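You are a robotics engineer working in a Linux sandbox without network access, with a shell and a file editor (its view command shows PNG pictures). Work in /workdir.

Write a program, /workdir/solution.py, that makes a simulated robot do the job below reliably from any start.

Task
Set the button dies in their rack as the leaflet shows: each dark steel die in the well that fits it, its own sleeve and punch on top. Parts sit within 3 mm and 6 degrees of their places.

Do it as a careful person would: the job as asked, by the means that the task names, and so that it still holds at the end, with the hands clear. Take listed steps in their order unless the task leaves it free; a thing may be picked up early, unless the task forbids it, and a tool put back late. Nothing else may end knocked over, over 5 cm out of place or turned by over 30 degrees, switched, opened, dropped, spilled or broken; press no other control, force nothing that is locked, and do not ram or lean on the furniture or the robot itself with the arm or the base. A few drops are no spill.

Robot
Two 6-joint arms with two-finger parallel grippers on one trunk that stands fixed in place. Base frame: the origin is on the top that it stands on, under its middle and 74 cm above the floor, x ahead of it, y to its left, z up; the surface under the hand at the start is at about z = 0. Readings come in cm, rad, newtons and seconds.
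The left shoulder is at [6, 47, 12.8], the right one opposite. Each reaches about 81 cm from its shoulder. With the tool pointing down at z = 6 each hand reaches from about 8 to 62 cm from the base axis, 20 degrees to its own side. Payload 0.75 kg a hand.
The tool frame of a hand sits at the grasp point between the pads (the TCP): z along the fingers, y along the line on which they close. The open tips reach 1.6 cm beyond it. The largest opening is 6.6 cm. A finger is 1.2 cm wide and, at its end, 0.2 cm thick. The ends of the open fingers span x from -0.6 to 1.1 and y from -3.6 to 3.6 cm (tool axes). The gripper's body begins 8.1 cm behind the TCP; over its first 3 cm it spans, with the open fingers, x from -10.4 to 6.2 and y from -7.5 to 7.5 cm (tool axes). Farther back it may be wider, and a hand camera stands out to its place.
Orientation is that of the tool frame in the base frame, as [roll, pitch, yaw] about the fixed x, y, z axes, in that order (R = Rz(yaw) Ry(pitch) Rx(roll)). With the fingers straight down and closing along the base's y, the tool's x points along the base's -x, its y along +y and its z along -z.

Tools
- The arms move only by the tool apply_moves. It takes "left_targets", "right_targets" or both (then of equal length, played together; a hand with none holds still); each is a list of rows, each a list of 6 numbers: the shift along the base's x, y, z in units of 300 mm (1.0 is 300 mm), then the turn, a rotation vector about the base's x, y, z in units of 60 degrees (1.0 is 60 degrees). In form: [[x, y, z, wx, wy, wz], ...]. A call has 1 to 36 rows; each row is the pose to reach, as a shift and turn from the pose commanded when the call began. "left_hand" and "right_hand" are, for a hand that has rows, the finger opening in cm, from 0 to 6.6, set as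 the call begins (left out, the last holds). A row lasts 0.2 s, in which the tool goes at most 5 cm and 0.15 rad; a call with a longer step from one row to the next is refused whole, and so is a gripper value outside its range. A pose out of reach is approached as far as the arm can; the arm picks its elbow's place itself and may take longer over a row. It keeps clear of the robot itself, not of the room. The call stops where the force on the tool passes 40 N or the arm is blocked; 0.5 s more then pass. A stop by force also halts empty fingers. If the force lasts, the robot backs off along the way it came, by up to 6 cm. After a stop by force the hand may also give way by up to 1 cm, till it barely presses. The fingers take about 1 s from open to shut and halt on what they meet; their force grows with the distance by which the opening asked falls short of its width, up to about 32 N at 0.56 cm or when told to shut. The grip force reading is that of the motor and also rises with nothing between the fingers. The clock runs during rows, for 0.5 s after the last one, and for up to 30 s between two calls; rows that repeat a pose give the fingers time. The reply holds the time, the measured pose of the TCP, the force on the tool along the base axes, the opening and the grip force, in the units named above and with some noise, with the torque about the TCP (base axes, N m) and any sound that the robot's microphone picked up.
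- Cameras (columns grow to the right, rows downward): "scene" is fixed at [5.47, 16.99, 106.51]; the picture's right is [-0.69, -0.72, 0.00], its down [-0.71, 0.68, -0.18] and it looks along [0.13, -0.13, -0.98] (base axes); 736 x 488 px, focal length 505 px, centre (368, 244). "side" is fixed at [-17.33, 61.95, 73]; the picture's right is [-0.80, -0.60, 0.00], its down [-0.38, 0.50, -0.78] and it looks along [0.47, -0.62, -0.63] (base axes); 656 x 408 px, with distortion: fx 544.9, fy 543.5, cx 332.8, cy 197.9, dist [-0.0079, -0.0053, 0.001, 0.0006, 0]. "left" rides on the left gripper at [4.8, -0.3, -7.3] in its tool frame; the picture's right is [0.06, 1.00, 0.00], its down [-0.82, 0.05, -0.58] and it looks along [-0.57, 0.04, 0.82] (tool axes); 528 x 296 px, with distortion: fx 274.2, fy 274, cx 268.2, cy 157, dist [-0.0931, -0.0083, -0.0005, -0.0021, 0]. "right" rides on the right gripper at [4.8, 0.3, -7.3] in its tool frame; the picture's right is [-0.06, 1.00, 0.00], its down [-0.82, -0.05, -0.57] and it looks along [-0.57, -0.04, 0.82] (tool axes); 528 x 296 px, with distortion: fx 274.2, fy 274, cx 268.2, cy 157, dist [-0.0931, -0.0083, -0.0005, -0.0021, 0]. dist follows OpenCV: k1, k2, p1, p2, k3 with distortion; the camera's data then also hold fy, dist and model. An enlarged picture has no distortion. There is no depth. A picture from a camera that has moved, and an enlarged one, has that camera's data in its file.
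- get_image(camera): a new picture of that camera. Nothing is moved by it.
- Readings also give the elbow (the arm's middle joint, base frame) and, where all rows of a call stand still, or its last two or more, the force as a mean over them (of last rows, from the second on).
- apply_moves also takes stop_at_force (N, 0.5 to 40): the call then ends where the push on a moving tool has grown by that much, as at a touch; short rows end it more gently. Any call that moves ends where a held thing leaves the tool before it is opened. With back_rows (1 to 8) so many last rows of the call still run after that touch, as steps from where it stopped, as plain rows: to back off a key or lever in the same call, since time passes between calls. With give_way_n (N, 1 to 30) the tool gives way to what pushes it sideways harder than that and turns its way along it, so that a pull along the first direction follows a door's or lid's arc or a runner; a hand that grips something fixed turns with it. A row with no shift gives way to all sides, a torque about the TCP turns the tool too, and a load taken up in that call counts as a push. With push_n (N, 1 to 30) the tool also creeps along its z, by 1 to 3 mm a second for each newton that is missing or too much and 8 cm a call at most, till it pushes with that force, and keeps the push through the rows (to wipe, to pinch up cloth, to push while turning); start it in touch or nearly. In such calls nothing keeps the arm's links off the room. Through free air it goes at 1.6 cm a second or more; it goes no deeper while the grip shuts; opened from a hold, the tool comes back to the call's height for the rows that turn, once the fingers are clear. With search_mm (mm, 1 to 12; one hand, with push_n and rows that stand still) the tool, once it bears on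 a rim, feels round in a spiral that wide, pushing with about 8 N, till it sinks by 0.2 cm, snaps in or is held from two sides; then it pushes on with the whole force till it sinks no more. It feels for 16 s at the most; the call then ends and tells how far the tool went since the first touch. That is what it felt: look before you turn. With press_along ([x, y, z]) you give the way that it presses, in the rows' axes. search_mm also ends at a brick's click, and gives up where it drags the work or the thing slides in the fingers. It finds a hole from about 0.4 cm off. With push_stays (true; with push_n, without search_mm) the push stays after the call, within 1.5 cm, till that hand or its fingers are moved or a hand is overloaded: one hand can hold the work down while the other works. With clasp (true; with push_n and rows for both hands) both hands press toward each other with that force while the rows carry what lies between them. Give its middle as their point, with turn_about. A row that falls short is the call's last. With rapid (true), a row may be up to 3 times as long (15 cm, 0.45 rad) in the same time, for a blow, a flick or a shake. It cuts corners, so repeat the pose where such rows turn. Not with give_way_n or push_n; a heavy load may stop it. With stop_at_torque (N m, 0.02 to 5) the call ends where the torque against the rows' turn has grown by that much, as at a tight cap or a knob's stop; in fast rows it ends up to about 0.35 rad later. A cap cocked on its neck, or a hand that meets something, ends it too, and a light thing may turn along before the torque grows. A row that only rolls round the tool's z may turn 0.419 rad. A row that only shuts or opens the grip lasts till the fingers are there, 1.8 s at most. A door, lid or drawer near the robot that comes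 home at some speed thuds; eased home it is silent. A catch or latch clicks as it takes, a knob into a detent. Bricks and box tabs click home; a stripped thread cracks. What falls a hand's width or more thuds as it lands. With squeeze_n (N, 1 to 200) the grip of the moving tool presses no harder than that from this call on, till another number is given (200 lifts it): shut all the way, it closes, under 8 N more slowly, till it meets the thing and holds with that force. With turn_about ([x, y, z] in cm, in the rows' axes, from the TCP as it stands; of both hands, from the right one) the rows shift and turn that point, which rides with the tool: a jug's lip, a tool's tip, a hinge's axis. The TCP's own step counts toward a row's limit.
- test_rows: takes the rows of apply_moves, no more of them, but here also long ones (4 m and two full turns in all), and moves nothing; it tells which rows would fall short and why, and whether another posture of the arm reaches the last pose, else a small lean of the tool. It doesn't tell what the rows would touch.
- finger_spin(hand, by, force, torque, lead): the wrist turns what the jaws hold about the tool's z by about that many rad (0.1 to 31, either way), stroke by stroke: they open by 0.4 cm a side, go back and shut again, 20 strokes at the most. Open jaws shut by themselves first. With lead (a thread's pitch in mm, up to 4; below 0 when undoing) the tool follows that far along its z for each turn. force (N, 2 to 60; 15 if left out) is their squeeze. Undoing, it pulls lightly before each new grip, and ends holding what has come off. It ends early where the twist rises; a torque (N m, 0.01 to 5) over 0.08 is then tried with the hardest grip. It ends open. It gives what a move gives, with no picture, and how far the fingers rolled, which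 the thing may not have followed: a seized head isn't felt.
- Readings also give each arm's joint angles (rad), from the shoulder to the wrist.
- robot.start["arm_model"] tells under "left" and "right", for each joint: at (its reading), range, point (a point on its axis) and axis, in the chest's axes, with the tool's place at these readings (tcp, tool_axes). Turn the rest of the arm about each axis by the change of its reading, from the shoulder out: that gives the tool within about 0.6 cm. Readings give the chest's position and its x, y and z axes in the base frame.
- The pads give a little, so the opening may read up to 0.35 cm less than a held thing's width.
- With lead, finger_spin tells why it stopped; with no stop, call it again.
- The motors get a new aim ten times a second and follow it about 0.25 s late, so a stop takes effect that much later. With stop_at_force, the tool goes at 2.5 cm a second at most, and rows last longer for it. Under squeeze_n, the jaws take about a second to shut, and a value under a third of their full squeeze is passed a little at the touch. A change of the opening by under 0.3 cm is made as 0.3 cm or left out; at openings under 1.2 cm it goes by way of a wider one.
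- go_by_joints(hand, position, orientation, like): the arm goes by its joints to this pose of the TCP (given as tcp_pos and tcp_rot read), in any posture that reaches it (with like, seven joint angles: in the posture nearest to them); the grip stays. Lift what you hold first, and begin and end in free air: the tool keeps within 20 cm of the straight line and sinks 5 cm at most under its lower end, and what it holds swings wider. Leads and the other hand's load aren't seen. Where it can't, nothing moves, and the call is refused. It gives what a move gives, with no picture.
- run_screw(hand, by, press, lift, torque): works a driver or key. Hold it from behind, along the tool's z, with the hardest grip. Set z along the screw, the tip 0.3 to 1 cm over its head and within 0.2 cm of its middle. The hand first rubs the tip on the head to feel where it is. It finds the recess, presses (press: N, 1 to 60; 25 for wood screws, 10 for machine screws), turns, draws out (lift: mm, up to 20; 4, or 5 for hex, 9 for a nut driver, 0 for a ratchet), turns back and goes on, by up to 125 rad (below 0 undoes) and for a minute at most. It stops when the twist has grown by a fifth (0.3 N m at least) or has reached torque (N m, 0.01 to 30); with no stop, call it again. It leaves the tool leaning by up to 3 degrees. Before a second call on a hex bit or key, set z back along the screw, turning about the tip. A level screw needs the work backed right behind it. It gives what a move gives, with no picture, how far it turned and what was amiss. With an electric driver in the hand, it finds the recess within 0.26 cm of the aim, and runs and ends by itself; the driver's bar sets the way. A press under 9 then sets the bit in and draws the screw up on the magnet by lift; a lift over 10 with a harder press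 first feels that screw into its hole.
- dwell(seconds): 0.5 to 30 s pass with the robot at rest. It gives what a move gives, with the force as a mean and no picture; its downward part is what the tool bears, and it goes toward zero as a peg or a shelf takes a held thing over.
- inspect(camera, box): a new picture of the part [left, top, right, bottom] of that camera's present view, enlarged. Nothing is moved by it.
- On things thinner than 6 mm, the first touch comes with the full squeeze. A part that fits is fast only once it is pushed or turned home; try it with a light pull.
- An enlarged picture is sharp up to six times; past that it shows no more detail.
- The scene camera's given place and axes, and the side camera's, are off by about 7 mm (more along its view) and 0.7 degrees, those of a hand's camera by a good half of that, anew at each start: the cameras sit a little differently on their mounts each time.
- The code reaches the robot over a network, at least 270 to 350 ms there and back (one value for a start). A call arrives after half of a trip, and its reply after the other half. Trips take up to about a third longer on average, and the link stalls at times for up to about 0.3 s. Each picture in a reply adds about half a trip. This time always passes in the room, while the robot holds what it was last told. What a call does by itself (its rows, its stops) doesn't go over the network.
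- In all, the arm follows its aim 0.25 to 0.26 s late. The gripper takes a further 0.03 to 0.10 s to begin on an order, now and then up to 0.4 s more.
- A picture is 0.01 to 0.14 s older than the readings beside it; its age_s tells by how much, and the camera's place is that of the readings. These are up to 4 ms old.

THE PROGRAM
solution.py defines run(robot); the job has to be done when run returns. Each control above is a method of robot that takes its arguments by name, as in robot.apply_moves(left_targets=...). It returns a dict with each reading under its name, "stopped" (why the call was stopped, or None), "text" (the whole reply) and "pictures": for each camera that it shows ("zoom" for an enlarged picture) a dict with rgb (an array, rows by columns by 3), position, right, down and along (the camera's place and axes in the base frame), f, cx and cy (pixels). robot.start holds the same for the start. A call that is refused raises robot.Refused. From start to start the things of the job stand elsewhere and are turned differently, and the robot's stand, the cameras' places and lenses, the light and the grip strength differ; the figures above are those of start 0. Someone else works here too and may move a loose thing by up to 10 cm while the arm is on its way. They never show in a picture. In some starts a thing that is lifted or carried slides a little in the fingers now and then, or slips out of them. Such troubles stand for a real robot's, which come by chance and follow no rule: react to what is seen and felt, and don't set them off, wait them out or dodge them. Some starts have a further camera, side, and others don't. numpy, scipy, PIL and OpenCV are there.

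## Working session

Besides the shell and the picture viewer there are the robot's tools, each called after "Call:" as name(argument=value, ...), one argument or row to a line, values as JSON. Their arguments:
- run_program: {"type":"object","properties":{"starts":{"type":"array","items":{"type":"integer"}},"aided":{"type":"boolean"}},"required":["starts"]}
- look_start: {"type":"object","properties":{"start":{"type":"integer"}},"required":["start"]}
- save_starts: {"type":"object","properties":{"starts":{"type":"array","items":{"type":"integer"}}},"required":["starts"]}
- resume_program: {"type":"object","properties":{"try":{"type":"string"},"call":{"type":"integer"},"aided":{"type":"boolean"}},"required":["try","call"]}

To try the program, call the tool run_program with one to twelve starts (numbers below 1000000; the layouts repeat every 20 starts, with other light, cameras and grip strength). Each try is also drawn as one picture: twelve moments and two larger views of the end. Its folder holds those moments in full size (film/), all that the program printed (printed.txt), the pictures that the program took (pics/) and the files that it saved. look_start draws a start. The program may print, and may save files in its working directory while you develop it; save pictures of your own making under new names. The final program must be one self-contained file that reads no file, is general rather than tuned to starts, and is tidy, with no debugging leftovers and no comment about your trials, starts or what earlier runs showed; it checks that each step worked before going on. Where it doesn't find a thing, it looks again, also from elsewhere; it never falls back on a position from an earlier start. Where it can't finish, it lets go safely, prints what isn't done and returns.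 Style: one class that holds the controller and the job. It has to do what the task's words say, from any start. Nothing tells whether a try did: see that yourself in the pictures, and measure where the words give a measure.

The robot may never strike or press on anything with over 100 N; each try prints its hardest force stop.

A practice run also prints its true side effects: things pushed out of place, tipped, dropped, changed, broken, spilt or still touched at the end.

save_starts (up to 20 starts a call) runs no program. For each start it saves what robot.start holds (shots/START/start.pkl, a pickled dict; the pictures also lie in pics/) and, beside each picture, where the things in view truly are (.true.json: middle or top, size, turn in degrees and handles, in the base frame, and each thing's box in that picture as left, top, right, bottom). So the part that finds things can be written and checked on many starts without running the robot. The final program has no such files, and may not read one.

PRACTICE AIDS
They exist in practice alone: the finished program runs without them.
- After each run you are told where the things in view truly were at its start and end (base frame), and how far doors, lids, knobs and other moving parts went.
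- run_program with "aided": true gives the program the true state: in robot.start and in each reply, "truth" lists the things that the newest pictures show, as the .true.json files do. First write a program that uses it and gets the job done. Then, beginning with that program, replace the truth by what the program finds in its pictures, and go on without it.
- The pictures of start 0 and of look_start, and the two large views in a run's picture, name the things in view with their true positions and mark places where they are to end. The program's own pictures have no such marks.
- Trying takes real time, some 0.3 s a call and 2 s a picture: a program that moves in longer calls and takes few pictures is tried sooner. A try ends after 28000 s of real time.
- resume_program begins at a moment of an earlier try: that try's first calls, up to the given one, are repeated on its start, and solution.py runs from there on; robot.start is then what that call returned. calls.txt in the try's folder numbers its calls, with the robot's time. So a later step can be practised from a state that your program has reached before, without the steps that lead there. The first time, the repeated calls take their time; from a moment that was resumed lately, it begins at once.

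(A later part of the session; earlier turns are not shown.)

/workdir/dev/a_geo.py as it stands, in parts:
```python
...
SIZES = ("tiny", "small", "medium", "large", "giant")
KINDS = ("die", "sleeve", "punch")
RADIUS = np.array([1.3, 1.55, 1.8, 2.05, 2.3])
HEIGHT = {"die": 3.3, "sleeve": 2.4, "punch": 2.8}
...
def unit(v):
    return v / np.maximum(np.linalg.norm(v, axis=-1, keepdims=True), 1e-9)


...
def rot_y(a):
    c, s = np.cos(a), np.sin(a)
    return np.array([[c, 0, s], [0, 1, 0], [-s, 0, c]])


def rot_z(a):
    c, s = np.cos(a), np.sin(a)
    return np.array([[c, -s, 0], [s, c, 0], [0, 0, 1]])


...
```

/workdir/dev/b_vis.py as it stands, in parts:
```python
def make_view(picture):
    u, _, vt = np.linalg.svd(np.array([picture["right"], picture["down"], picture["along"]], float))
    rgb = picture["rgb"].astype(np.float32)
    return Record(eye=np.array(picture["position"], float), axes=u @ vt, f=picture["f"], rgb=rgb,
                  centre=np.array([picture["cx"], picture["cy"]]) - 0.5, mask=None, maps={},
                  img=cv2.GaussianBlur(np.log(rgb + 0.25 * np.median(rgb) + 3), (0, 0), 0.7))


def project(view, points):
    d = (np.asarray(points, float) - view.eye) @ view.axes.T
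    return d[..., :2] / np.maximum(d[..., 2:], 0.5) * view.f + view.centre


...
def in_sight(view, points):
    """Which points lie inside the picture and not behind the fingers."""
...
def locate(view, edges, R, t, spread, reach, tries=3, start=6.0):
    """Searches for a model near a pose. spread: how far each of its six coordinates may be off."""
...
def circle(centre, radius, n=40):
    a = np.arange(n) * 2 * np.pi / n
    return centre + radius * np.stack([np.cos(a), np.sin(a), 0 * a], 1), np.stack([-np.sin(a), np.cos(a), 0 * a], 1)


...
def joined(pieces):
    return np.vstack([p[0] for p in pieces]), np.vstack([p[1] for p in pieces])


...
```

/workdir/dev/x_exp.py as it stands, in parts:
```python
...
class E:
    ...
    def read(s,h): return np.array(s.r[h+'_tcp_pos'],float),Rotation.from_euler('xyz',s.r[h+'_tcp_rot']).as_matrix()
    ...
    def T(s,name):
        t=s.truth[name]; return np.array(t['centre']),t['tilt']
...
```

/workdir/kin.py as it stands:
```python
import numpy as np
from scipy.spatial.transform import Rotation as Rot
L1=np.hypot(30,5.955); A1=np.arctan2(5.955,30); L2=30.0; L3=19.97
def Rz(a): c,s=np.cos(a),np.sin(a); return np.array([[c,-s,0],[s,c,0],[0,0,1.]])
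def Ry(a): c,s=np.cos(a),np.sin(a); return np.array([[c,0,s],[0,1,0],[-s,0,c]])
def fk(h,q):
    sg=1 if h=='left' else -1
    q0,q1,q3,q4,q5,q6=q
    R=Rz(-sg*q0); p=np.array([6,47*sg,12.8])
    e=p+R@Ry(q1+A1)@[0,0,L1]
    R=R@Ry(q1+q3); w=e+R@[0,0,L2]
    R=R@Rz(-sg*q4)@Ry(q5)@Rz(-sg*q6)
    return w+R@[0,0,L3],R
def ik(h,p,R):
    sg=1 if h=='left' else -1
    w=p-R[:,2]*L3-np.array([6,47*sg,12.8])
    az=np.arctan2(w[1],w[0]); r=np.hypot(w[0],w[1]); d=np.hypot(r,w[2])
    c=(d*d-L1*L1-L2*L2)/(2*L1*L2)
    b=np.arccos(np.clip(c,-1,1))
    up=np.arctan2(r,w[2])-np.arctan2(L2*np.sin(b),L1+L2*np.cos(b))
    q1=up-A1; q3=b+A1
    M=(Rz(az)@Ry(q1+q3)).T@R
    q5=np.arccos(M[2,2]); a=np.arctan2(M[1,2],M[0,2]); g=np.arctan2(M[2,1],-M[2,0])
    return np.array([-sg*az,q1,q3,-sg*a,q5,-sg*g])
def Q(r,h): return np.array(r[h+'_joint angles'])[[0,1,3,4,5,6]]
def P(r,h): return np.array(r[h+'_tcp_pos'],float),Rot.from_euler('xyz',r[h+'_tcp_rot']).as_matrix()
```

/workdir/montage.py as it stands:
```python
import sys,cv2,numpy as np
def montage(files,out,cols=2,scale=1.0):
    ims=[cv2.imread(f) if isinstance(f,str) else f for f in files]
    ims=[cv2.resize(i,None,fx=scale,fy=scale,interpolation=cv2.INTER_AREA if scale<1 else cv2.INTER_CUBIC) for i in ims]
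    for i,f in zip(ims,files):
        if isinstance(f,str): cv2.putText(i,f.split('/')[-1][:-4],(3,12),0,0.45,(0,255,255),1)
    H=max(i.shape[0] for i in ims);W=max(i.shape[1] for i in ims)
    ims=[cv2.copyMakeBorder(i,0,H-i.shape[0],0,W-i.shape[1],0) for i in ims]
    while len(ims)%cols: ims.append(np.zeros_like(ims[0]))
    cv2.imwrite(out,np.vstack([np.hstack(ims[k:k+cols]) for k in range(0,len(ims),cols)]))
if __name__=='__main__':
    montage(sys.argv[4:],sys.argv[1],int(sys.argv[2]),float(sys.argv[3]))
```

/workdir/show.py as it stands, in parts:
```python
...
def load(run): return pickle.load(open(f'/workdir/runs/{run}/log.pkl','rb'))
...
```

```bash
cd /workdir && cat dev/x_exp.py && cat show.py && cat solution.py | tail -60
```

```text
import pickle
np.set_printoptions(precision=2,suppress=True,linewidth=200)
NEAR=[130,40,400,190]; WIDE=[40,0,488,250]; FULL=[0,0,528,296]
def rack_edges(view,R,t):
    P,T=RACK_EDGES; W=P@R.T+t; ok=in_sight(view,W)&~under_rack_top(P,R.T@(view.eye-t)); return W[ok],T[ok]@R.T
class E:
    def __init__(s,robot):
        s.robot=robot; s.r=robot.start; s.log=[]; s.truth={}; s.note(robot.start)
        s.cmd={h:(s.read(h)[0],down(0)) for h in SIDE}; s.b={h:np.zeros(6) for h in SIDE}
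        s.dq={h:np.zeros(6) for h in SIDE}; s.cov={h:np.diag(np.radians([.5,.5,.6,2,2,2])**2) for h in SIDE}
        s.eye={h:np.array([4.77,-.3*g,-7.3]) for h,g in SIDE.items()}
        s.axes={h:np.array([[0.06*g,.9982,0],[-.8165,.049*g,-.5752],[-.5742,.0345*g,.818]]) for h,g in SIDE.items()}
        s.rack=np.array(s.truth.get('die rack',{'centre':[25,-2]})['centre'][:2]+[3.4])
    def note(s,r):
        for t in r.get('truth') or []: s.truth[t['name']]=t
    def read(s,h): return np.array(s.r[h+'_tcp_pos'],float),Rotation.from_euler('xyz',s.r[h+'_tcp_rot']).as_matrix()
    def tool(s,h): return forward(h,inverse(h,*s.read(h))+s.dq[h])
    def go(s,h,p,R,step=2.5,hold=0,show=False,**k):
        p=np.array(p,float); p0,R0=s.tool(h); q0=inverse(h,*s.read(h)); pc,Rc=s.cmd[h]
        lead=np.clip((inverse(h,pc,Rc)+s.b[h]-q0)/LAG,-1,1); w=turn_of(R@R0.T)
        n=int(max(1,np.ceil(np.linalg.norm(p-p0)/step),np.ceil(np.linalg.norm(w)/0.1))); rows=[]; qp=q0
        for i in range(1,n+1):
            q=inverse(h,p0+(p-p0)*i/n,turn(w*i/n)@R0)-s.dq[h]; lead=np.clip(lead+(q-qp)/0.0013,-1,1); qp=q
            c=forward(h,q-s.b[h]+LAG*lead); rows.append([float(v) for v in np.r_[(c[0]-pc)/30,turn_of(c[1]@Rc.T)/(np.pi/3)]])
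        r=s.r=s.robot.apply_moves(**{h+'_targets':rows+rows[-1:]*hold},**k)
        s.cmd[h]=c; q1=inverse(h,*s.read(h)); b0=s.b[h].copy()
        if r['stopped']: s.cmd[h]=s.read(h); s.b[h]*=0
        else:
            e=q1-inverse(h,*c); moved=(np.abs(q1-q0)>0.003)&(np.abs(lead)>0.99)&(np.sign(q1-q0)==np.sign(lead))
            s.b[h]=np.where(moved,s.b[h]+0.7*(e+LAG*lead-s.b[h]),np.clip(s.b[h],e-LAG,e+LAG))
        s.log.append(dict(tag='go',h=h,q0=q0,q1=q1,aim=q,qc=inverse(h,*c),n=n,b=b0,r={k:v for k,v in r.items() if k not in('text','pictures')}))
        p1,R1=s.tool(h)
        if show or r['stopped']: print('  ',h,r['time_s'],p1,'err',p1-p,np.degrees(turn_of(R1@R.T)),'F',r[h+'_force'],r[h+'_width'],r[h+'_grip_force'],r['stopped'] or '')
        return p1-p
    def reach(s,h,p,R,tol=0.1,n=3,**k):
        for i in range(n):
            if np.abs(s.go(h,p,R,**k)).max()<tol: break
    def grip(s,h,w,n=2,**k):
        p0=s.tool(h)[0]; r=s.r=s.robot.apply_moves(**{h+'_targets':[[0]*6]*n,h+'_hand':w},**k)
        s.log.append(dict(tag='grip',h=h,r={k:v for k,v in r.items() if k not in('text','pictures')}))
        print('   grip',w,r[h+'_width'],r[h+'_grip_force'],s.tool(h)[0]-p0,r[h+'_force'],r['stopped'] or '')
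    def look(s,h,box,tag,**k):
        r=s.robot.inspect(camera=h,box=box); s.note(r); v=make_view(r['pictures']['zoom']); p,R=s.tool(h)
        v.eye=p+R@s.eye[h]; v.axes=s.axes[h]@R.T; v.mask=finger_mask(v,p,R,s.r[h+'_width'])
        s.log.append(dict(tag=tag,h=h,pic=r['pictures']['zoom'],eye=v.eye,axes=v.axes,p=p,R=R,width=s.r[h+'_width'],truth=dict(s.truth),**k)); return v
    def mount(s,h):
        vs=[]
        for w in(2.0,OPEN):
            s.grip(h,w); v=s.look(h,NEAR,'finger'); v.eye=s.eye[h]; v.axes=s.axes[h]; v.mask=None; v.width=s.r[h+'_width']; vs.append(v)
        def edges(v,R,t):
            P,T=finger_edges(v.width); P=P@R.T+t; ok=in_sight(v,P); return P[ok],T[ok]@R.T
        sp=np.r_[[.4]*3,[.003]*3]
        f=max((locate(vs[1],edges,np.eye(3),s.axes[h][2]*d,sp,1.2) for d in(-.5,0,.5)),key=lambda f:f.score)
        f=refine(vs,edges,f.R,f.t,(np.eye(3),np.zeros(3),np.diag(sp**-2)),(3,2,1.5,1))
        s.eye[h]=f.R.T@(s.eye[h]-f.t); s.axes[h]=s.axes[h]@f.R; print('mount',h,f.t,f.score)
    def calib(s,h):
        v=s.look(h,WIDE,'rack'); f=locate(v,rack_edges,np.eye(3),s.rack,np.r_[[1.]*3,[.06]*3],2.5,4,8)
        p,R=s.tool(h); e=np.r_[f.R.T@(p-f.t)+s.rack-p,turn_of(f.R.T)]; J=jacobian(h,inverse(h,p,R))
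        N=np.diag(np.r_[[.05]*3,[.006]*3]**2); K=s.cov[h]@J.T@np.linalg.inv(J@s.cov[h]@J.T+N)
        s.dq[h]=s.dq[h]+K@e; s.cov[h]=s.cov[h]-K@J@s.cov[h]; print('calib',h,round(f.score,2),e[:3],np.degrees(e[3:]),np.degrees(s.dq[h]))
    def setup(s,h):
        g=SIDE[h]; s.go(h,s.rack+[0.6,8*g,10],down(0)); s.mount(h)
        for dy,yaw in((8,0),(10,-1.57)):
            s.reach(h,s.rack+[0.6,dy*g,8],down(g*yaw),.3); s.calib(h)
    def T(s,name):
        t=s.truth[name]; return np.array(t['centre']),t['tilt']
    def save(s): pickle.dump(s.log,open('log.pkl','wb'))
def tname(k,i): return SIZES[i]+{'die':' button die','sleeve':' die sleeve','punch':' die punch'}[k]
import pickle,sys,cv2
from montage import montage
def load(run): return pickle.load(open(f'/workdir/runs/{run}/log.pkl','rb'))
def bgr(e):
    im=e['pic']['rgb'][...,::-1].copy(); return im
if __name__=='__main__':
    L=[e for e in load(sys.argv[1]) if 'pic' in e]
    if len(sys.argv)==2: print([(i,e['tag']) for i,e in enumerate(L)])
    else:
        ims=[]
        for i in eval(sys.argv[2]):
            im=bgr(L[i]); cv2.putText(im,f"{i} {L[i]['tag']}",(3,14),0,.5,(0,255,255),1); ims.append(im)
        montage(ims,'/workdir/view/a.png',int(sys.argv[3]),float(sys.argv[4]))
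        n=int(max(1,np.ceil(np.linalg.norm(p-p0)/step),np.ceil(np.linalg.norm(w)/0.1))); rows=[]; qp=q0
        for i in range(1,n+1):
            q=inverse(h,p0+(p-p0)*i/n,turn(w*i/n)@R0)-s.dq[h]; lead=np.clip(lead+(q-qp)/0.0013,-1,1); qp=q
            c=forward(h,q-s.b[h]+LAG*lead); rows.append([float(v) for v in np.r_[(c[0]-pc)/30,turn_of(c[1]@Rc.T)/(np.pi/3)]])
        r=s.r=s.robot.apply_moves(**{h+'_targets':rows+rows[-1:]*hold},**k)
        s.cmd[h]=c; q1=inverse(h,*s.read(h)); b0=s.b[h].copy()
        if r['stopped']: s.cmd[h]=s.read(h); s.b[h]*=0
        else:
            e=q1-inverse(h,*c); moved=(np.abs(q1-q0)>0.003)&(np.abs(lead)>0.99)&(np.sign(q1-q0)==np.sign(lead))
            s.b[h]=np.where(moved,s.b[h]+0.7*(e+LAG*lead-s.b[h]),np.clip(s.b[h],e-LAG,e+LAG))
        s.log.append(dict(tag='go',h=h,q0=q0,q1=q1,aim=q,qc=inverse(h,*c),n=n,b=b0,r={k:v for k,v in r.items() if k not in('text','pictures')}))
        p1,R1=s.tool(h)
        if show or r['stopped']: print('  ',h,r['time_s'],p1,'err',p1-p,np.degrees(turn_of(R1@R.T)),'F',r[h+'_force'],r[h+'_width'],r[h+'_grip_force'],r['stopped'] or '')
        return p1-p
    def reach(s,h,p,R,tol=0.1,n=3,**k):
        for i in range(n):
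            if np.abs(s.go(h,p,R,**k)).max()<tol: break
    def grip(s,h,w,n=2,**k):
        p0=s.tool(h)[0]; r=s.r=s.robot.apply_moves(**{h+'_targets':[[0]*6]*n,h+'_hand':w},**k)
        s.log.append(dict(tag='grip',h=h,r={k:v for k,v in r.items() if k not in('text','pictures')}))
        print('   grip',w,r[h+'_width'],r[h+'_grip_force'],s.tool(h)[0]-p0,r[h+'_force'],r['stopped'] or '')
    def look(s,h,box,tag,**k):
        r=s.robot.inspect(camera=h,box=box); s.note(r); v=make_view(r['pictures']['zoom']); p,R=s.tool(h)
        v.eye=p+R@s.eye[h]; v.axes=s.axes[h]@R.T; v.mask=finger_mask(v,p,R,s.r[h+'_width'])
        s.log.append(dict(tag=tag,h=h,pic=r['pictures']['zoom'],eye=v.eye,axes=v.axes,p=p,R=R,width=s.r[h+'_width'],truth=dict(s.truth),**k)); return v
    def mount(s,h):
        vs=[]
        for w in(2.0,OPEN):
            s.grip(h,w); v=s.look(h,NEAR,'finger'); v.eye=s.eye[h]; v.axes=s.axes[h]; v.mask=None; v.width=s.r[h+'_width']; vs.append(v)
        def edges(v,R,t):
            P,T=finger_edges(v.width); P=P@R.T+t; ok=in_sight(v,P); return P[ok],T[ok]@R.T
        sp=np.r_[[.4]*3,[.003]*3]
        f=max((locate(vs[1],edges,np.eye(3),s.axes[h][2]*d,sp,1.2) for d in(-.5,0,.5)),key=lambda f:f.score)
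        f=refine(vs,edges,f.R,f.t,(np.eye(3),np.zeros(3),np.diag(sp**-2)),(3,2,1.5,1))
        s.eye[h]=f.R.T@(s.eye[h]-f.t); s.axes[h]=s.axes[h]@f.R; print('mount',h,f.t,f.score)
    def calib(s,h):
        v=s.look(h,WIDE,'rack'); f=locate(v,rack_edges,np.eye(3),s.rack,np.r_[[1.]*3,[.06]*3],2.5,4,8)
        p,R=s.tool(h); e=np.r_[f.R.T@(p-f.t)+s.rack-p,turn_of(f.R.T)]; J=jacobian(h,inverse(h,p,R))
        N=np.diag(np.r_[[.05]*3,[.006]*3]**2); K=s.cov[h]@J.T@np.linalg.inv(J@s.cov[h]@J.T+N)
        s.dq[h]=s.dq[h]+K@e; s.cov[h]=s.cov[h]-K@J@s.cov[h]; print('calib',h,round(f.score,2),e[:3],np.degrees(e[3:]),np.degrees(s.dq[h]))
    def setup(s,h):
        g=SIDE[h]; s.go(h,s.rack+[0.6,8*g,10],down(0)); s.mount(h)
        for dy,yaw in((8,0),(10,-1.57)):
            s.reach(h,s.rack+[0.6,dy*g,8],down(g*yaw),.3); s.calib(h)
    def T(s,name):
        t=s.truth[name]; return np.array(t['centre']),t['tilt']
    def save(s): pickle.dump(s.log,open('log.pkl','wb'))
def tname(k,i): return SIZES[i]+{'die':' button die','sleeve':' die sleeve','punch':' die punch'}[k]
def run(robot):
    s=E(robot); out=dict(tiles=[],zooms={})
    for h,g in SIDE.items(): s.go(h,[22,61*g,27],down(g*0.7))
    p=robot.start['pictures']['scene']; H,W=p['rgb'].shape[:2]; v=make_view(p); out['plain']=p
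    for a in(0,W//2):
        for b in(0,H//2):
            r=robot.inspect(camera='scene',box=[a,b,a+W//2,b+H//2]); s.note(r); out['tiles'].append(r['pictures']['zoom'])
    for n,t in list(s.truth.items()):
        if 'shirt' in n: continue
        k=3 if 'rack' in n else 6; w,h=W/k/2,H/k/2; u,vv=np.clip(project(v,t['centre']),[w,h],[W-w,H-h])
        out['zooms'][n]=robot.inspect(camera='scene',box=[int(u-w),int(vv-h),int(u+w),int(vv+h)])['pictures']['zoom']
    out['truth']=s.truth; pickle.dump(out,open('survey.pkl','wb'))
```

View /workdir/start0/pics/000_scene.png

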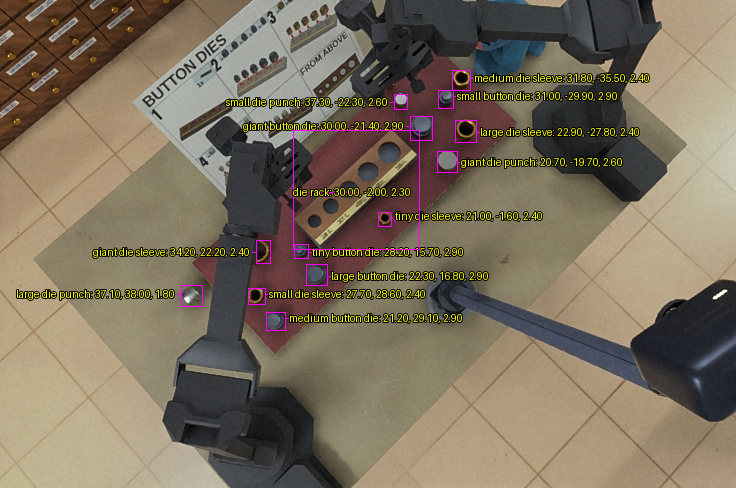

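```bash
cd /workdir && cat montage.py && cat an11.py | head -70 && python3 show.py 008_start0 && cat dev/r1.py
```

```text
import sys,cv2,numpy as np
def montage(files,out,cols=2,scale=1.0):
    ims=[cv2.imread(f) if isinstance(f,str) else f for f in files]
    ims=[cv2.resize(i,None,fx=scale,fy=scale,interpolation=cv2.INTER_AREA if scale<1 else cv2.INTER_CUBIC) for i in ims]
    for i,f in zip(ims,files):
        if isinstance(f,str): cv2.putText(i,f.split('/')[-1][:-4],(3,12),0,0.45,(0,255,255),1)
    H=max(i.shape[0] for i in ims);W=max(i.shape[1] for i in ims)
    ims=[cv2.copyMakeBorder(i,0,H-i.shape[0],0,W-i.shape[1],0) for i in ims]
    while len(ims)%cols: ims.append(np.zeros_like(ims[0]))
    cv2.imwrite(out,np.vstack([np.hstack(ims[k:k+cols]) for k in range(0,len(ims),cols)]))
if __name__=='__main__':
    montage(sys.argv[4:],sys.argv[1],int(sys.argv[2]),float(sys.argv[3]))
import pickle,sys,numpy as np,cv2,time
from montage import montage
from kin import P as PO,Q
from v1 import *
from scipy.optimize import least_squares
np.set_printoptions(precision=3,suppress=True,linewidth=200)
MO={(0,'left'):[-0.258,-0.468,0.413],(0,'right'):[0.446,-0.299,0.235],(7,'left'):[0.806,0.042,-0.003],(7,'right'):[0.505,-0.013,-0.269]}
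G0=dict(a=.25,b=.05,c=.2,d=1.4,l0=-3.8,l1=-2.4,l2=14.0,w0=4,w1=14.2,wz=.15,s0=4.28,s1=14.45,sz=1.55,wx=.6,y0=11.4,y1=6.75,y2=1.6,y3=-4.05,y4=-10.2,lz=0.02,b0=4.3)
K=list(G0)
def rack(g):
    g=dict(zip(K,g)); E=[]
    for i,d in enumerate(D):
        y=g['y%d'%i]
        E+=[circle([g['wx'],y,0],d/2+g['a'],36),circle([g['wx'],y,-g['c']],d/2+g['b'],36),circle([g['wx'],y,-g['d']],d/2+g['b'],36)]
    for x0,x1,y,z,ny,nx in((g['l0'],g['l1'],g['l2'],g['lz'],50,4),(-g['w0'],g['w0'],g['w1'],-g['wz'],50,18),(-g['s0'],g['s0'],g['s1'],-g['sz'],50,18),(-g['s0'],g['s0'],g['s1'],-2.2,50,18)):
        c=np.array([[x0,-y,z],[x0,y,z],[x1,y,z],[x1,-y,z]])
        for k in range(4):
            n=nx if k%2 else ny; t=(np.arange(n)+.5)/n; a,b=c[k],c[(k+1)%4]; E.append((a+t[:,None]*(b-a),np.tile(unit(b-a),(n,1))))
    return np.vstack([e[0] for e in E]),np.vstack([e[1] for e in E]),np.concatenate([np.full(len(e[0]),i) for i,e in enumerate(E)])
def vis(g,P,I,e):
    g=dict(zip(K,g)); ok=np.ones(len(P),bool)
    Y=np.array([g['y%d'%i] for i in range(5)])
    w=np.minimum(I//3,4); inw=I<15
    q=P+(e-P)*((-g['c']-P[:,2])/(e-P)[:,2])[:,None]; ok&=~(inw&(I%3==2)&(np.hypot(q[:,0]-g['wx'],q[:,1]-Y[w])>D[w]/2-0.02))
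    q=P+(e-P)*((0-P[:,2])/(e-P)[:,2])[:,None]; ok&=~(inw&(I%3==1)&(np.hypot(q[:,0]-g['wx'],q[:,1]-Y[w])>D[w]/2+g['a']-.06))
    ok&=~((I>=23)&(np.abs(q[:,0])<g['w0']+.1)&(np.abs(q[:,1])<g['w1']+.1))
    q=P+(e-P)*((-g['sz']-P[:,2])/(e-P)[:,2])[:,None]; ok&=~((I>=27)&(np.abs(q[:,0])<g['s0']+.05)&(np.abs(q[:,1])<g['s1']+.05))
    return ok
if __name__=='__main__':
  S=[]; g=np.array([G0[k] for k in K]); RP,RT,RI=rack(g); t00=time.time()
  for st in (0,7):
    L=pickle.load(open(f'runs/007_start{st}/log.pkl','rb')); C=np.array([t for t in L[0][1]['truth'] if t['name']=='die rack'][0]['centre']); C[2]=3.4
    for t,r in L:
        if 'left_tcp_pos' in r: last=r
        if t=='rack':
            h=r['cam']; v=View(r['pictures']['zoom']); p,R=PO(last,h); sg=1 if h=='left' else -1
            v.eye=p+R@(np.array([4.8+.37,-.3*sg,-7.3])-MO[st,h]); v.R=np.array([[0.06*sg,.9982,0],[-.8165,.049*sg,-.5752],[-.5742,.0345*sg,.818]])@R.T
            v.mask=finger_mask(v,p,R,6.6); S.append(dict(st=st,h=h,v=v,p=p,Rt=R,C=C,q=Q(last,h),r=last))
  def mk(s):
    v=s['v']
    def edges(R,t):
        X=RP@R.T+t; ok=seen(v,X,v.mask)&vis(g,RP,RI,R.T@(v.eye-t)); return X[ok],RT[ok]@R.T,ok
    return edges
  info=np.diag([1,1,1,300,300,300])*.3
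  for s in S:
    v=s['v']; e=mk(s); X,T,ok=e(np.eye(3),s['C']); uv,n=v.normals(X,T); best=None
    for sh in shifts(v,uv,n,45,3.0,4):
        t=s['C']+sh@v.R[:2]/v.f*np.median((X-v.eye)@v.R[2]); o=refine(v,e,np.eye(3),t,np.eye(3),s['C'],info,(8,6,5,4,3,2,1.5,1,1))
        if best is None or o[2]>best[2]: best=o
    s['R'],s['t'],s['sc']=best[:3]
  print(time.time()-t00,np.array([s['sc'] for s in S]))
  for it,sig in enumerate((1,.8,.8,.8,.7,.7,.7)):
    A=np.eye(len(g))*1; A[K.index('y0'),K.index('y0')]=A[K.index('y4'),K.index('y4')]=A[K.index('lz'),K.index('lz')]=A[K.index('w0'),K.index('w0')]=1e9; B=-A@(g-np.array([G0[k] for k in K]))
    dP=np.array([(rack(g+.01*e)[0]-RP)/.01 for e in np.eye(len(g))])
    for s in S:
        v=s['v']; e=mk(s); s['R'],s['t'],s['sc'],_=refine(v,e,s['R'],s['t'],np.eye(3),s['C'],info,(sig*1.5,sig))
        X,T,ok=e(s['R'],s['t']); uv,n=v.normals(X,T); off,st_=v.probe(uv,n,6); W=st_*np.exp(-.5*(off/sig)**2); tot=W.sum(1); r=(W*off).sum(1)/(tot+1e-9); w=tot/(tot+.15)
        d=(X-v.eye)@v.R.T; m=(n@v.R[:2]-(n*d[:,:2]).sum(1,keepdims=True)/d[:,2:]*v.R[2])*v.f/d[:,2:]
        J=np.hstack([m,np.cross(X-s['t'],m)]); Jg=((dP[:,ok]@s['R'].T)*m).sum(2).T; s['res']=(RI[ok],r,W.max(1))
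        Jg=Jg-J@np.linalg.solve(J.T@(J*w[:,None]),J.T@(Jg*w[:,None])); A+=Jg.T@(Jg*w[:,None]); B+=Jg.T@(w*r)
    g=g+1.2*np.linalg.solve(A,B); RP,RT,RI=rack(g); print(np.mean([s['sc'] for s in S]),{k:round(float(x),2) for k,x in zip(K,g)} if it%3==0 else '')
  I,r,W=[np.concatenate([s['res'][k] for s in S]) for k in range(3)]
  print([(i,int((I==i).sum()),round(float(W[I==i].mean()),2)) for i in range(31) if (I==i).any()]); print(np.array([s['sc'] for s in S]))
  montage([draw(s['v'],s['v'].proj(mk(s)(s['R'],s['t'])[0]),1.8) for s in S[2::16]],'view/a.png',2,1)
  pickle.dump([{k:x for k,x in s.items() if k!='v'} for s in S],open('rackfit.pkl','wb'))
[(0, 'finger'), (1, 'finger'), (2, 'rack'), (3, 'rack'), (4, 'finger'), (5, 'finger'), (6, 'rack'), (7, 'rack'), (8, 'above'), (9, 'around'), (10, 'shut'), (11, 'held'), (12, 'over'), (13, 'over'), (14, 'near'), (15, 'in'), (16, 'in'), (17, 'after'), (18, 'above'), (19, 'around'), (20, 'shut'), (21, 'held'), (22, 'over'), (23, 'over'), (24, 'near'), (25, 'in'), (26, 'in'), (27, 'near'), (28, 'in'), (29, 'in'), (30, 'near'), (31, 'in'), (32, 'in'), (33, 'after'), (34, 'above'), (35, 'around'), (36, 'shut'), (37, 'held'), (38, 'over'), (39, 'over'), (40, 'near'), (41, 'in'), (42, 'in'), (43, 'near'), (44, 'in'), (45, 'in'), (46, 'near'), (47, 'in'), (48, 'in'), (49, 'after'), (50, 'above'), (51, 'around'), (52, 'shut'), (53, 'held'), (54, 'over'), (55, 'over'), (56, 'near'), (57, 'in'), (58, 'in'), (59, 'near'), (60, 'in'), (61, 'in'), (62, 'near'), (63, 'in'), (64, 'in'), (65, 'after'), (66, 'above'), (67, 'around'), (68, 'shut'), (69, 'held'), (70, 'over'), (71, 'over'), (72, 'near'), (73, 'in'), (74, 'in'), (75, 'after'), (76, 'above'), (77, 'around'), (78, 'shut'), (79, 'held'), (80, 'over'), (81, 'over'), (82, 'near'), (83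, 'in'), (84, 'in'), (85, 'near'), (86, 'in'), (87, 'in'), (88, 'near'), (89, 'in'), (90, 'in'), (91, 'after')]
GRIP={'die':1.3,'sleeve':1.0,'punch':1.7}; SEAT={'die':2.2,'sleeve':4.6,'punch':5.6}; ENTRY={'die':3.4,'sleeve':5.5,'punch':7.0}
def run(robot):
    s=E(robot)
    try:
        s.go('right',[30,-45,25],down(0)); s.setup('left'); s.go('left',[30,45,25],down(0)); s.setup('right')
        last='right'
        for h,k,i,yaw,offs in(('right','die',4,0.8,[(0,0)]),('right','die',1,0.8,[(.35,0),(0,.25),(0,0)]),('left','die',0,-1.57,[(0,-.35),(-.25,0),(0,0)]),('left','sleeve',1,0,[(.35,0),(0,.25),(0.15,0)]),('left','sleeve',0,-1.57,[(0,0)]),('right','punch',1,1.2,[(0,.35),(.25,0),(0,0.1)])):
            g=SIDE[h]; nm=tname(k,i); print(nm)
            if h!=last: s.go(last,[30,45*SIDE[last],25],down(0)); last=h
            c=s.T(nm)[0]; foot=np.r_[c[:2],1.2]; R=down(yaw); r=RADIUS[i]-.2*(k=='punch')
            p=foot+Z*(GRIP[k]+TIP)-R[:,0]*PAD_X
            s.go(h,np.r_[s.tool(h)[0][:2],14],s.tool(h)[1]); s.go(h,np.r_[p[:2],14],R,**{h+'_hand':min(OPEN,2*r+2)}); s.reach(h,p+Z*4,R); s.look(h,NEAR,'above',part=(k,i))
            s.go(h,p,R,.8,show=True); s.reach(h,p,R); s.look(h,NEAR,'around',part=(k,i))
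            s.grip(h,0,squeeze_n=20); s.look(h,NEAR,'shut',part=(k,i))
            s.go(h,p+Z*8,R,1.5,show=True); v=s.look(h,NEAR,'held',part=(k,i)); pp,RR=s.tool(h); print('   in hand',RR.T@(s.T(nm)[0]-pp),s.T(nm)[1])
            R=down(-g*1.57); w=s.rack+WELLS[i]; top=np.r_[w[:2],ENTRY[k]+GRIP[k]+TIP]-R[:,0]*PAD_X
            s.go(h,top+Z*4,R); s.reach(h,top+Z*1.5,R); s.look(h,WIDE,'over',part=(k,i)); s.look(h,NEAR,'over',part=(k,i))
            want=np.r_[w[:2],ENTRY[k]+HEIGHT[k]/2]; top=s.tool(h)[0]+want-s.T(nm)[0]; print('   over',s.T(nm)[0]-want,s.T(nm)[1])
            for o in offs:
                a=top+np.r_[o,0]; s.reach(h,a+Z*1,R); s.go(h,a+Z*.3,R,.25); s.look(h,NEAR,'near',part=(k,i)); print('  off',o,s.T(nm)[0]-want,s.T(nm)[1])
                b=s.b[h].copy()
                for d in(.3,.8):
                    s.go(h,a-Z*d,R,.2,show=True); s.b[h]=b.copy(); s.look(h,NEAR,'in',part=(k,i)); print('     ',d,s.T(nm)[0]-want,s.T(nm)[1])
            s.grip(h,min(OPEN,2*r+1.0)); s.go(h,s.tool(h)[0]+Z*4,R,1); s.look(h,WIDE,'after',part=(k,i)); print('   end',s.T(nm)[0]-want,s.truth[nm]['foot_top_z'],s.T(nm)[1],s.T('die rack'))
    finally: s.save()
```

```bash
cd /workdir && python3 show.py 008_start0 "[8,10,11,12,13,14,17,50,53,55,65,76,79,81,91]" 3 1.0
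```

```text
(no output)
```

View /workdir/view/a.png

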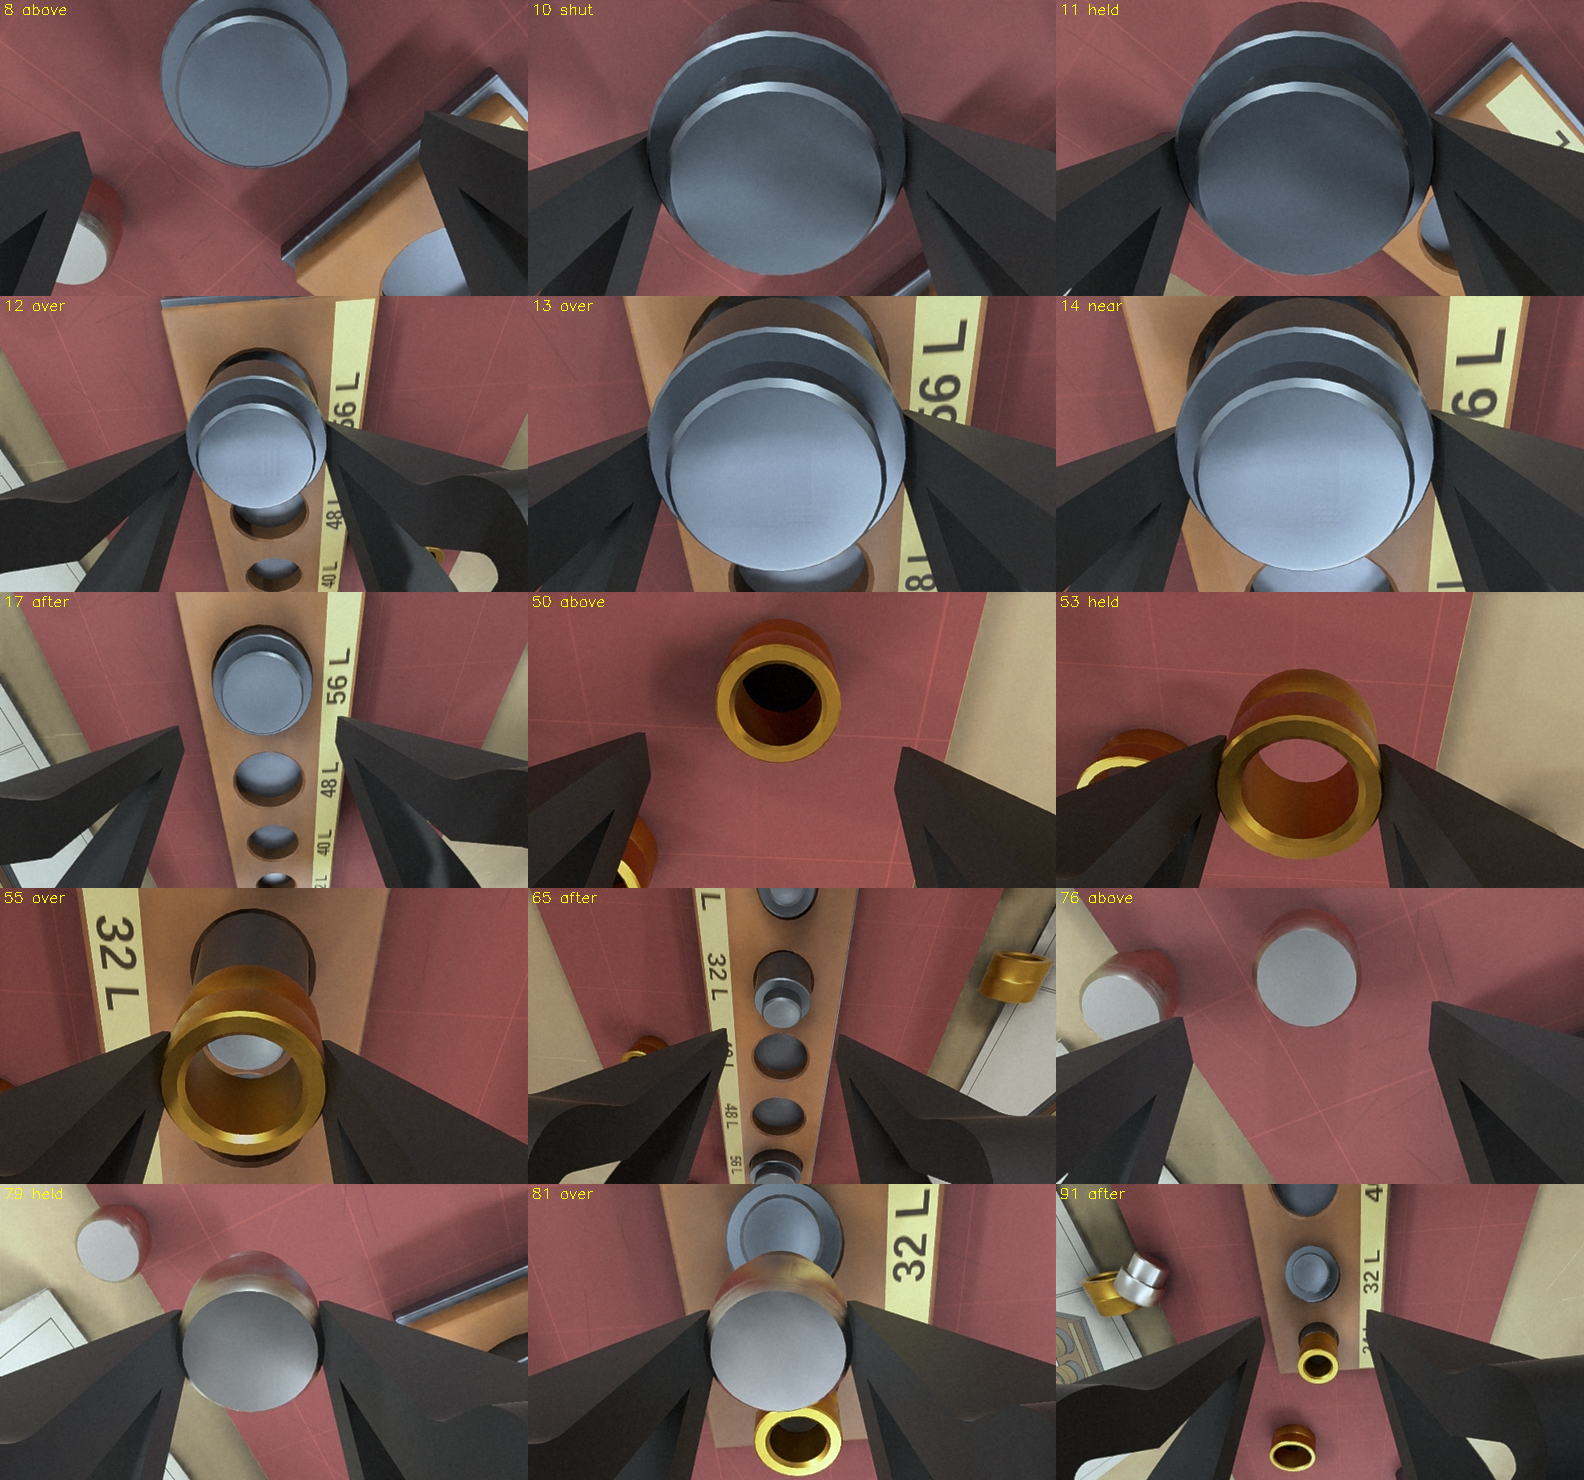

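```bash
cd /workdir && cat > t1.py <<'E'
import pickle,glob,cv2,numpy as np
from montage import montage
ims=[]
for d in sorted(glob.glob('runs/01[23]_start*/survey.pkl')):
    S=pickle.load(open(d,'rb'))
    for n,t in S['truth'].items():
        if n in S['zooms'] and t.get('tilt',0)>10 and 'leaflet' not in n:
            im=S['zooms'][n]['rgb'][...,::-1]; H,W=im.shape[:2]; im=im[H//2-110:H//2+110,W//2-110:W//2+110].copy()
            cv2.putText(im,f"{d.split('start')[1][:2]} {n.replace(' die ',' ').replace('button ','')} {t['tilt']:.0f}",(3,14),0,.45,(0,255,255),1); ims.append(im)
print(len(ims)); montage(ims,'view/a.png',7,1)
E
python3 t1.py; ls runs/012_start27 runs/013_start27
```

```text
26
runs/012_start27:
film
film.png
pics
printed.txt
solution.py

runs/013_start27:
calls.txt
film
film.png
pics
printed.txt
solution.py
survey.pkl
```

View /workdir/view/a.png

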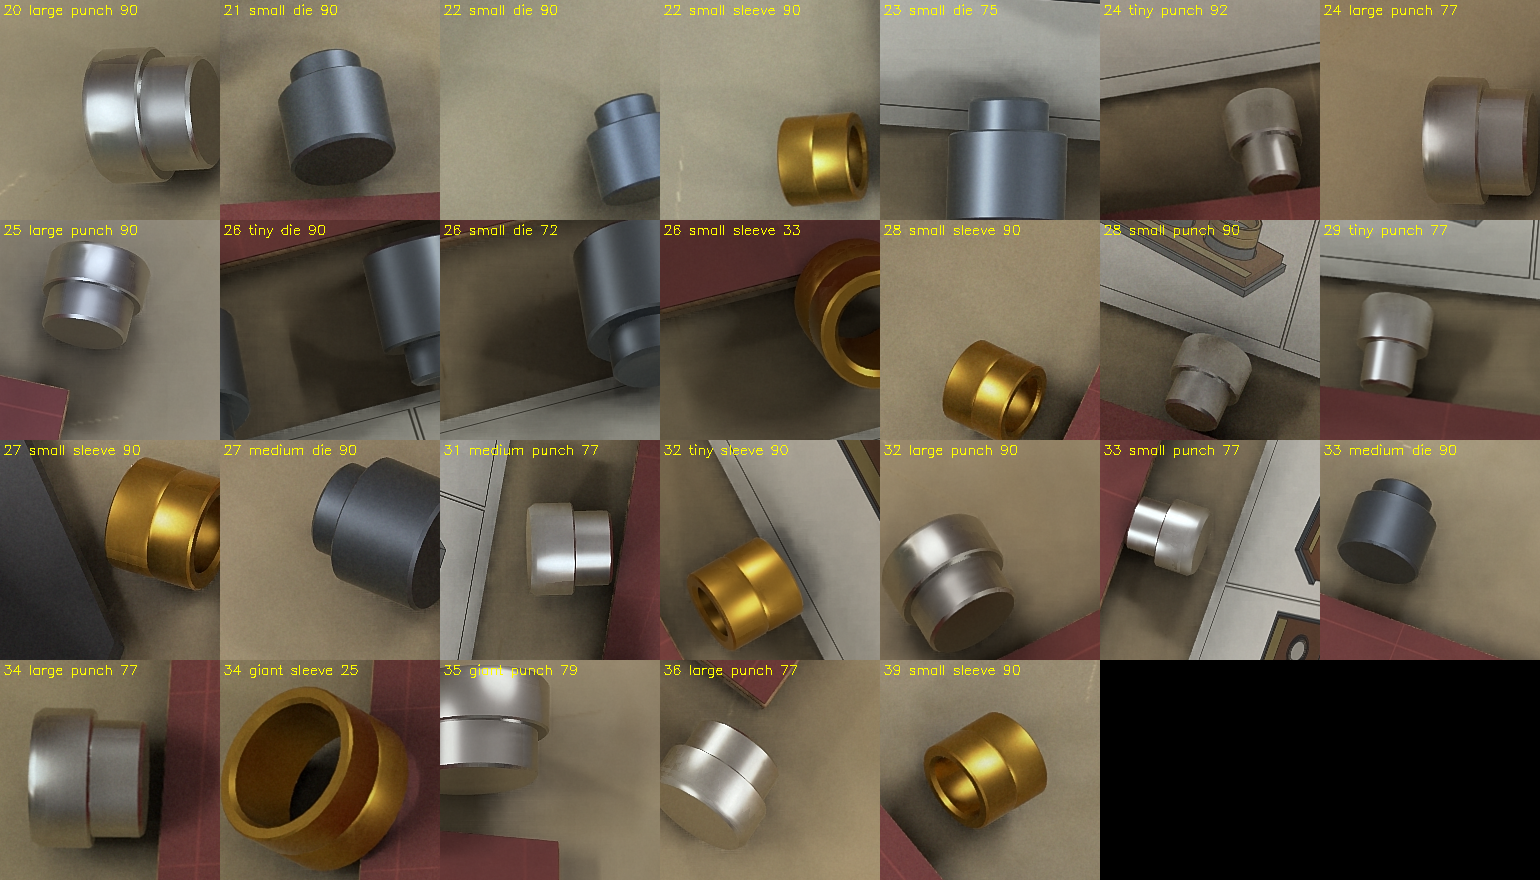

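```bash
cd /workdir && cat > lib.py <<'E'
import pickle,glob,time,sys
exec(open('/workdir/dev/a_geo.py').read()); exec(open('/workdir/dev/b_vis.py').read())
from montage import montage
np.set_printoptions(precision=2,suppress=True,linewidth=200)
def tname(k,i): return SIZES[i]+{'die':' button die','sleeve':' die sleeve','punch':' die punch'}[k]
NAMES={tname(k,i):(k,i) for k in KINDS for i in range(5)}
def surveys():
    return {int(d.split('start')[1][:2]):d for d in sorted(glob.glob('/workdir/runs/01[23]_start*/survey.pkl'))}
def draw(view,P,scale=1,txt='',crop=None,col=(0,255,0),gain=1):
    im=cv2.resize(np.clip(view.rgb[...,::-1]*gain,0,255).astype(np.uint8),None,fx=scale,fy=scale,interpolation=cv2.INTER_CUBIC)
    uv=(project(view,P)+.5)*scale-.5
    for u,v in uv: cv2.circle(im,(int(round(u*4)),int(round(v*4))),3,col,-1,shift=2)
    if crop:
        c=np.round((uv.max(0)+uv.min(0))/2).astype(int)+crop; im=cv2.copyMakeBorder(im,crop,crop,crop,crop,0); c=np.clip(c,crop,np.array(im.shape[1::-1])-crop); im=im[c[1]-crop:c[1]+crop,c[0]-crop:c[0]+crop].copy()
    cv2.putText(im,txt,(3,14),0,.45,(0,255,255),1); return im
E
cat > t2.py <<'E'
from lib import *
# profile: list of (inset, z); edges on given corners; walls between given corners
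G0={'die':dict(cb=.1,cbz=.1,a=0,hs=2.4,cs=.07,csz=.07,b=.5,ct=.1,ctz=.1),
    'sleeve':dict(a=0,co=.05,coz=.05,b=.46,ci=.11,ciz=.11,g=.04),
    'punch':dict(b=.5,cb=.1,cbz=.1,hs=1.4,a=.2,cs=.07,csz=.07,ht=2.5,t=.4)}
def prof(kind,g):
    g=Record(**dict(zip(G0[kind],g)))
    if kind=='die': return [(g.a+g.cb,0),(g.a,g.cbz),(g.a,g.hs-g.csz),(g.a+g.cs,g.hs),(g.b,g.hs),(g.b,3.3-g.ctz),(g.b+g.ct,3.3)],[],[(1,2),(4,5)]
    if kind=='sleeve': return [(g.a+g.co,0),(g.a,g.coz),(g.a+g.g,1.2),(g.a,2.4-g.coz),(g.a+g.co,2.4)],[(g.b-g.ci,0),(g.b,g.ciz),(g.b,2.4-g.ciz),(g.b-g.ci,2.4)],[(1,3)]
    return [(g.b+g.cb,0),(g.b,g.cbz),(g.b,g.hs),(g.a+g.cs,g.hs),(g.a,g.hs+g.csz),(g.a,g.ht),(g.t,2.8)],[],[(1,2),(4,5)]
def model(kind,i,g,eye):
    o,b,walls=prof(kind,g); r=RADIUS[i]; H=HEIGHT[kind]; E=[circle(Z*(z-H/2),r-d,48) for d,z in o+b]; I=[np.full(48,k) for k in range(len(E))]
    for k,(m,n) in enumerate(walls):
        rr=r-o[m][0]
        for s in(-1,1):
            a=np.arctan2(eye[1],eye[0])+s*np.arccos(min(rr/max(np.hypot(*eye[:2]),1e-6),1)); c=rr*np.array([np.cos(a),np.sin(a),0]); t=(np.arange(8)+.5)/8
            E.append((c+Z*(o[m][1]+t*(o[n][1]-o[m][1])-H/2)[:,None],np.tile(Z,(8,1)))); I.append(np.full(8,20+k))
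    return (*joined(E),np.concatenate(I))
def hidden(kind,i,g,P,eye):
    o,b,_=prof(kind,g); o=np.array(o); r=RADIUS[i]; Q=P[:,None]+unit(eye-P)[:,None]*np.arange(.1,5.5,.15)[:,None]; rr=np.hypot(Q[...,0],Q[...,1]); z=Q[...,2]+HEIGHT[kind]/2
    ins=rr<r-np.interp(z,o[:,1],o[:,0],left=9,right=9)-.01
    if b: b=np.array(b); ins&=rr>r-np.interp(z,b[:,1],b[:,0])+.01
    return ins.any(1)
def mk(kind,i,g,full=False):
    def edges(view,R,t):
        eye=R.T@(view.eye-t); P,T,I=model(kind,i,g,eye); W=P@R.T+t; ok=in_sight(view,W)&~hidden(kind,i,g,P,eye)
        return (W[ok],T[ok]@R.T,ok,I[ok]) if full else (W[ok],T[ok]@R.T)
    return edges
if __name__=='__main__':
    S=[]; t0=time.time()
    for st,d in surveys().items():
        D=pickle.load(open(d,'rb'))
        for n,(k,i) in NAMES.items():
            if n not in D['zooms']: print('missing',st,n); continue
            t=D['truth'][n]; v=make_view(D['zooms'][n]); c=np.array(t['centre']); e=mk(k,i,list(G0[k].values())); tl=np.radians(t['tilt'])
            if tl<.1 and (st+i)%3: continue
            best=None
            for a in (np.arange(16)*np.pi/8 if tl>.1 else [0]):
                R=rot_z(a)@rot_y(tl); f=locate(v,e,R,c,np.r_[2,2,.05,[.15 if tl>.1 else .002]*3],2.5,2,3)
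                if best is None or f.score>best.score: best=f
            S.append(dict(pic=D['zooms'][n],k=k,i=i,R=best.R,t=best.t,sc=best.score,st=st,lying=tl>.1,c=c,tilt=t['tilt'],hand=False))
    print(time.time()-t0); pickle.dump(S,open('parts_scene.pkl','wb'))
    ims=[]
    for s in [s for s in S if s['lying']]+[s for s in S if not s['lying']][::7]:
        v=make_view(s['pic']); ims.append(draw(v,mk(s['k'],s['i'],list(G0[s['k']].values()))(v,s['R'],s['t'])[0],1,f"{s['st']} {s['sc']:.2f} {np.degrees(np.arccos(s['R'][2,2])):.0f}/{s['tilt']:.0f}",110))
    montage(ims,'view/a.png',7,1)
E
python3 t2.py
```

```text
18.184147834777832
```

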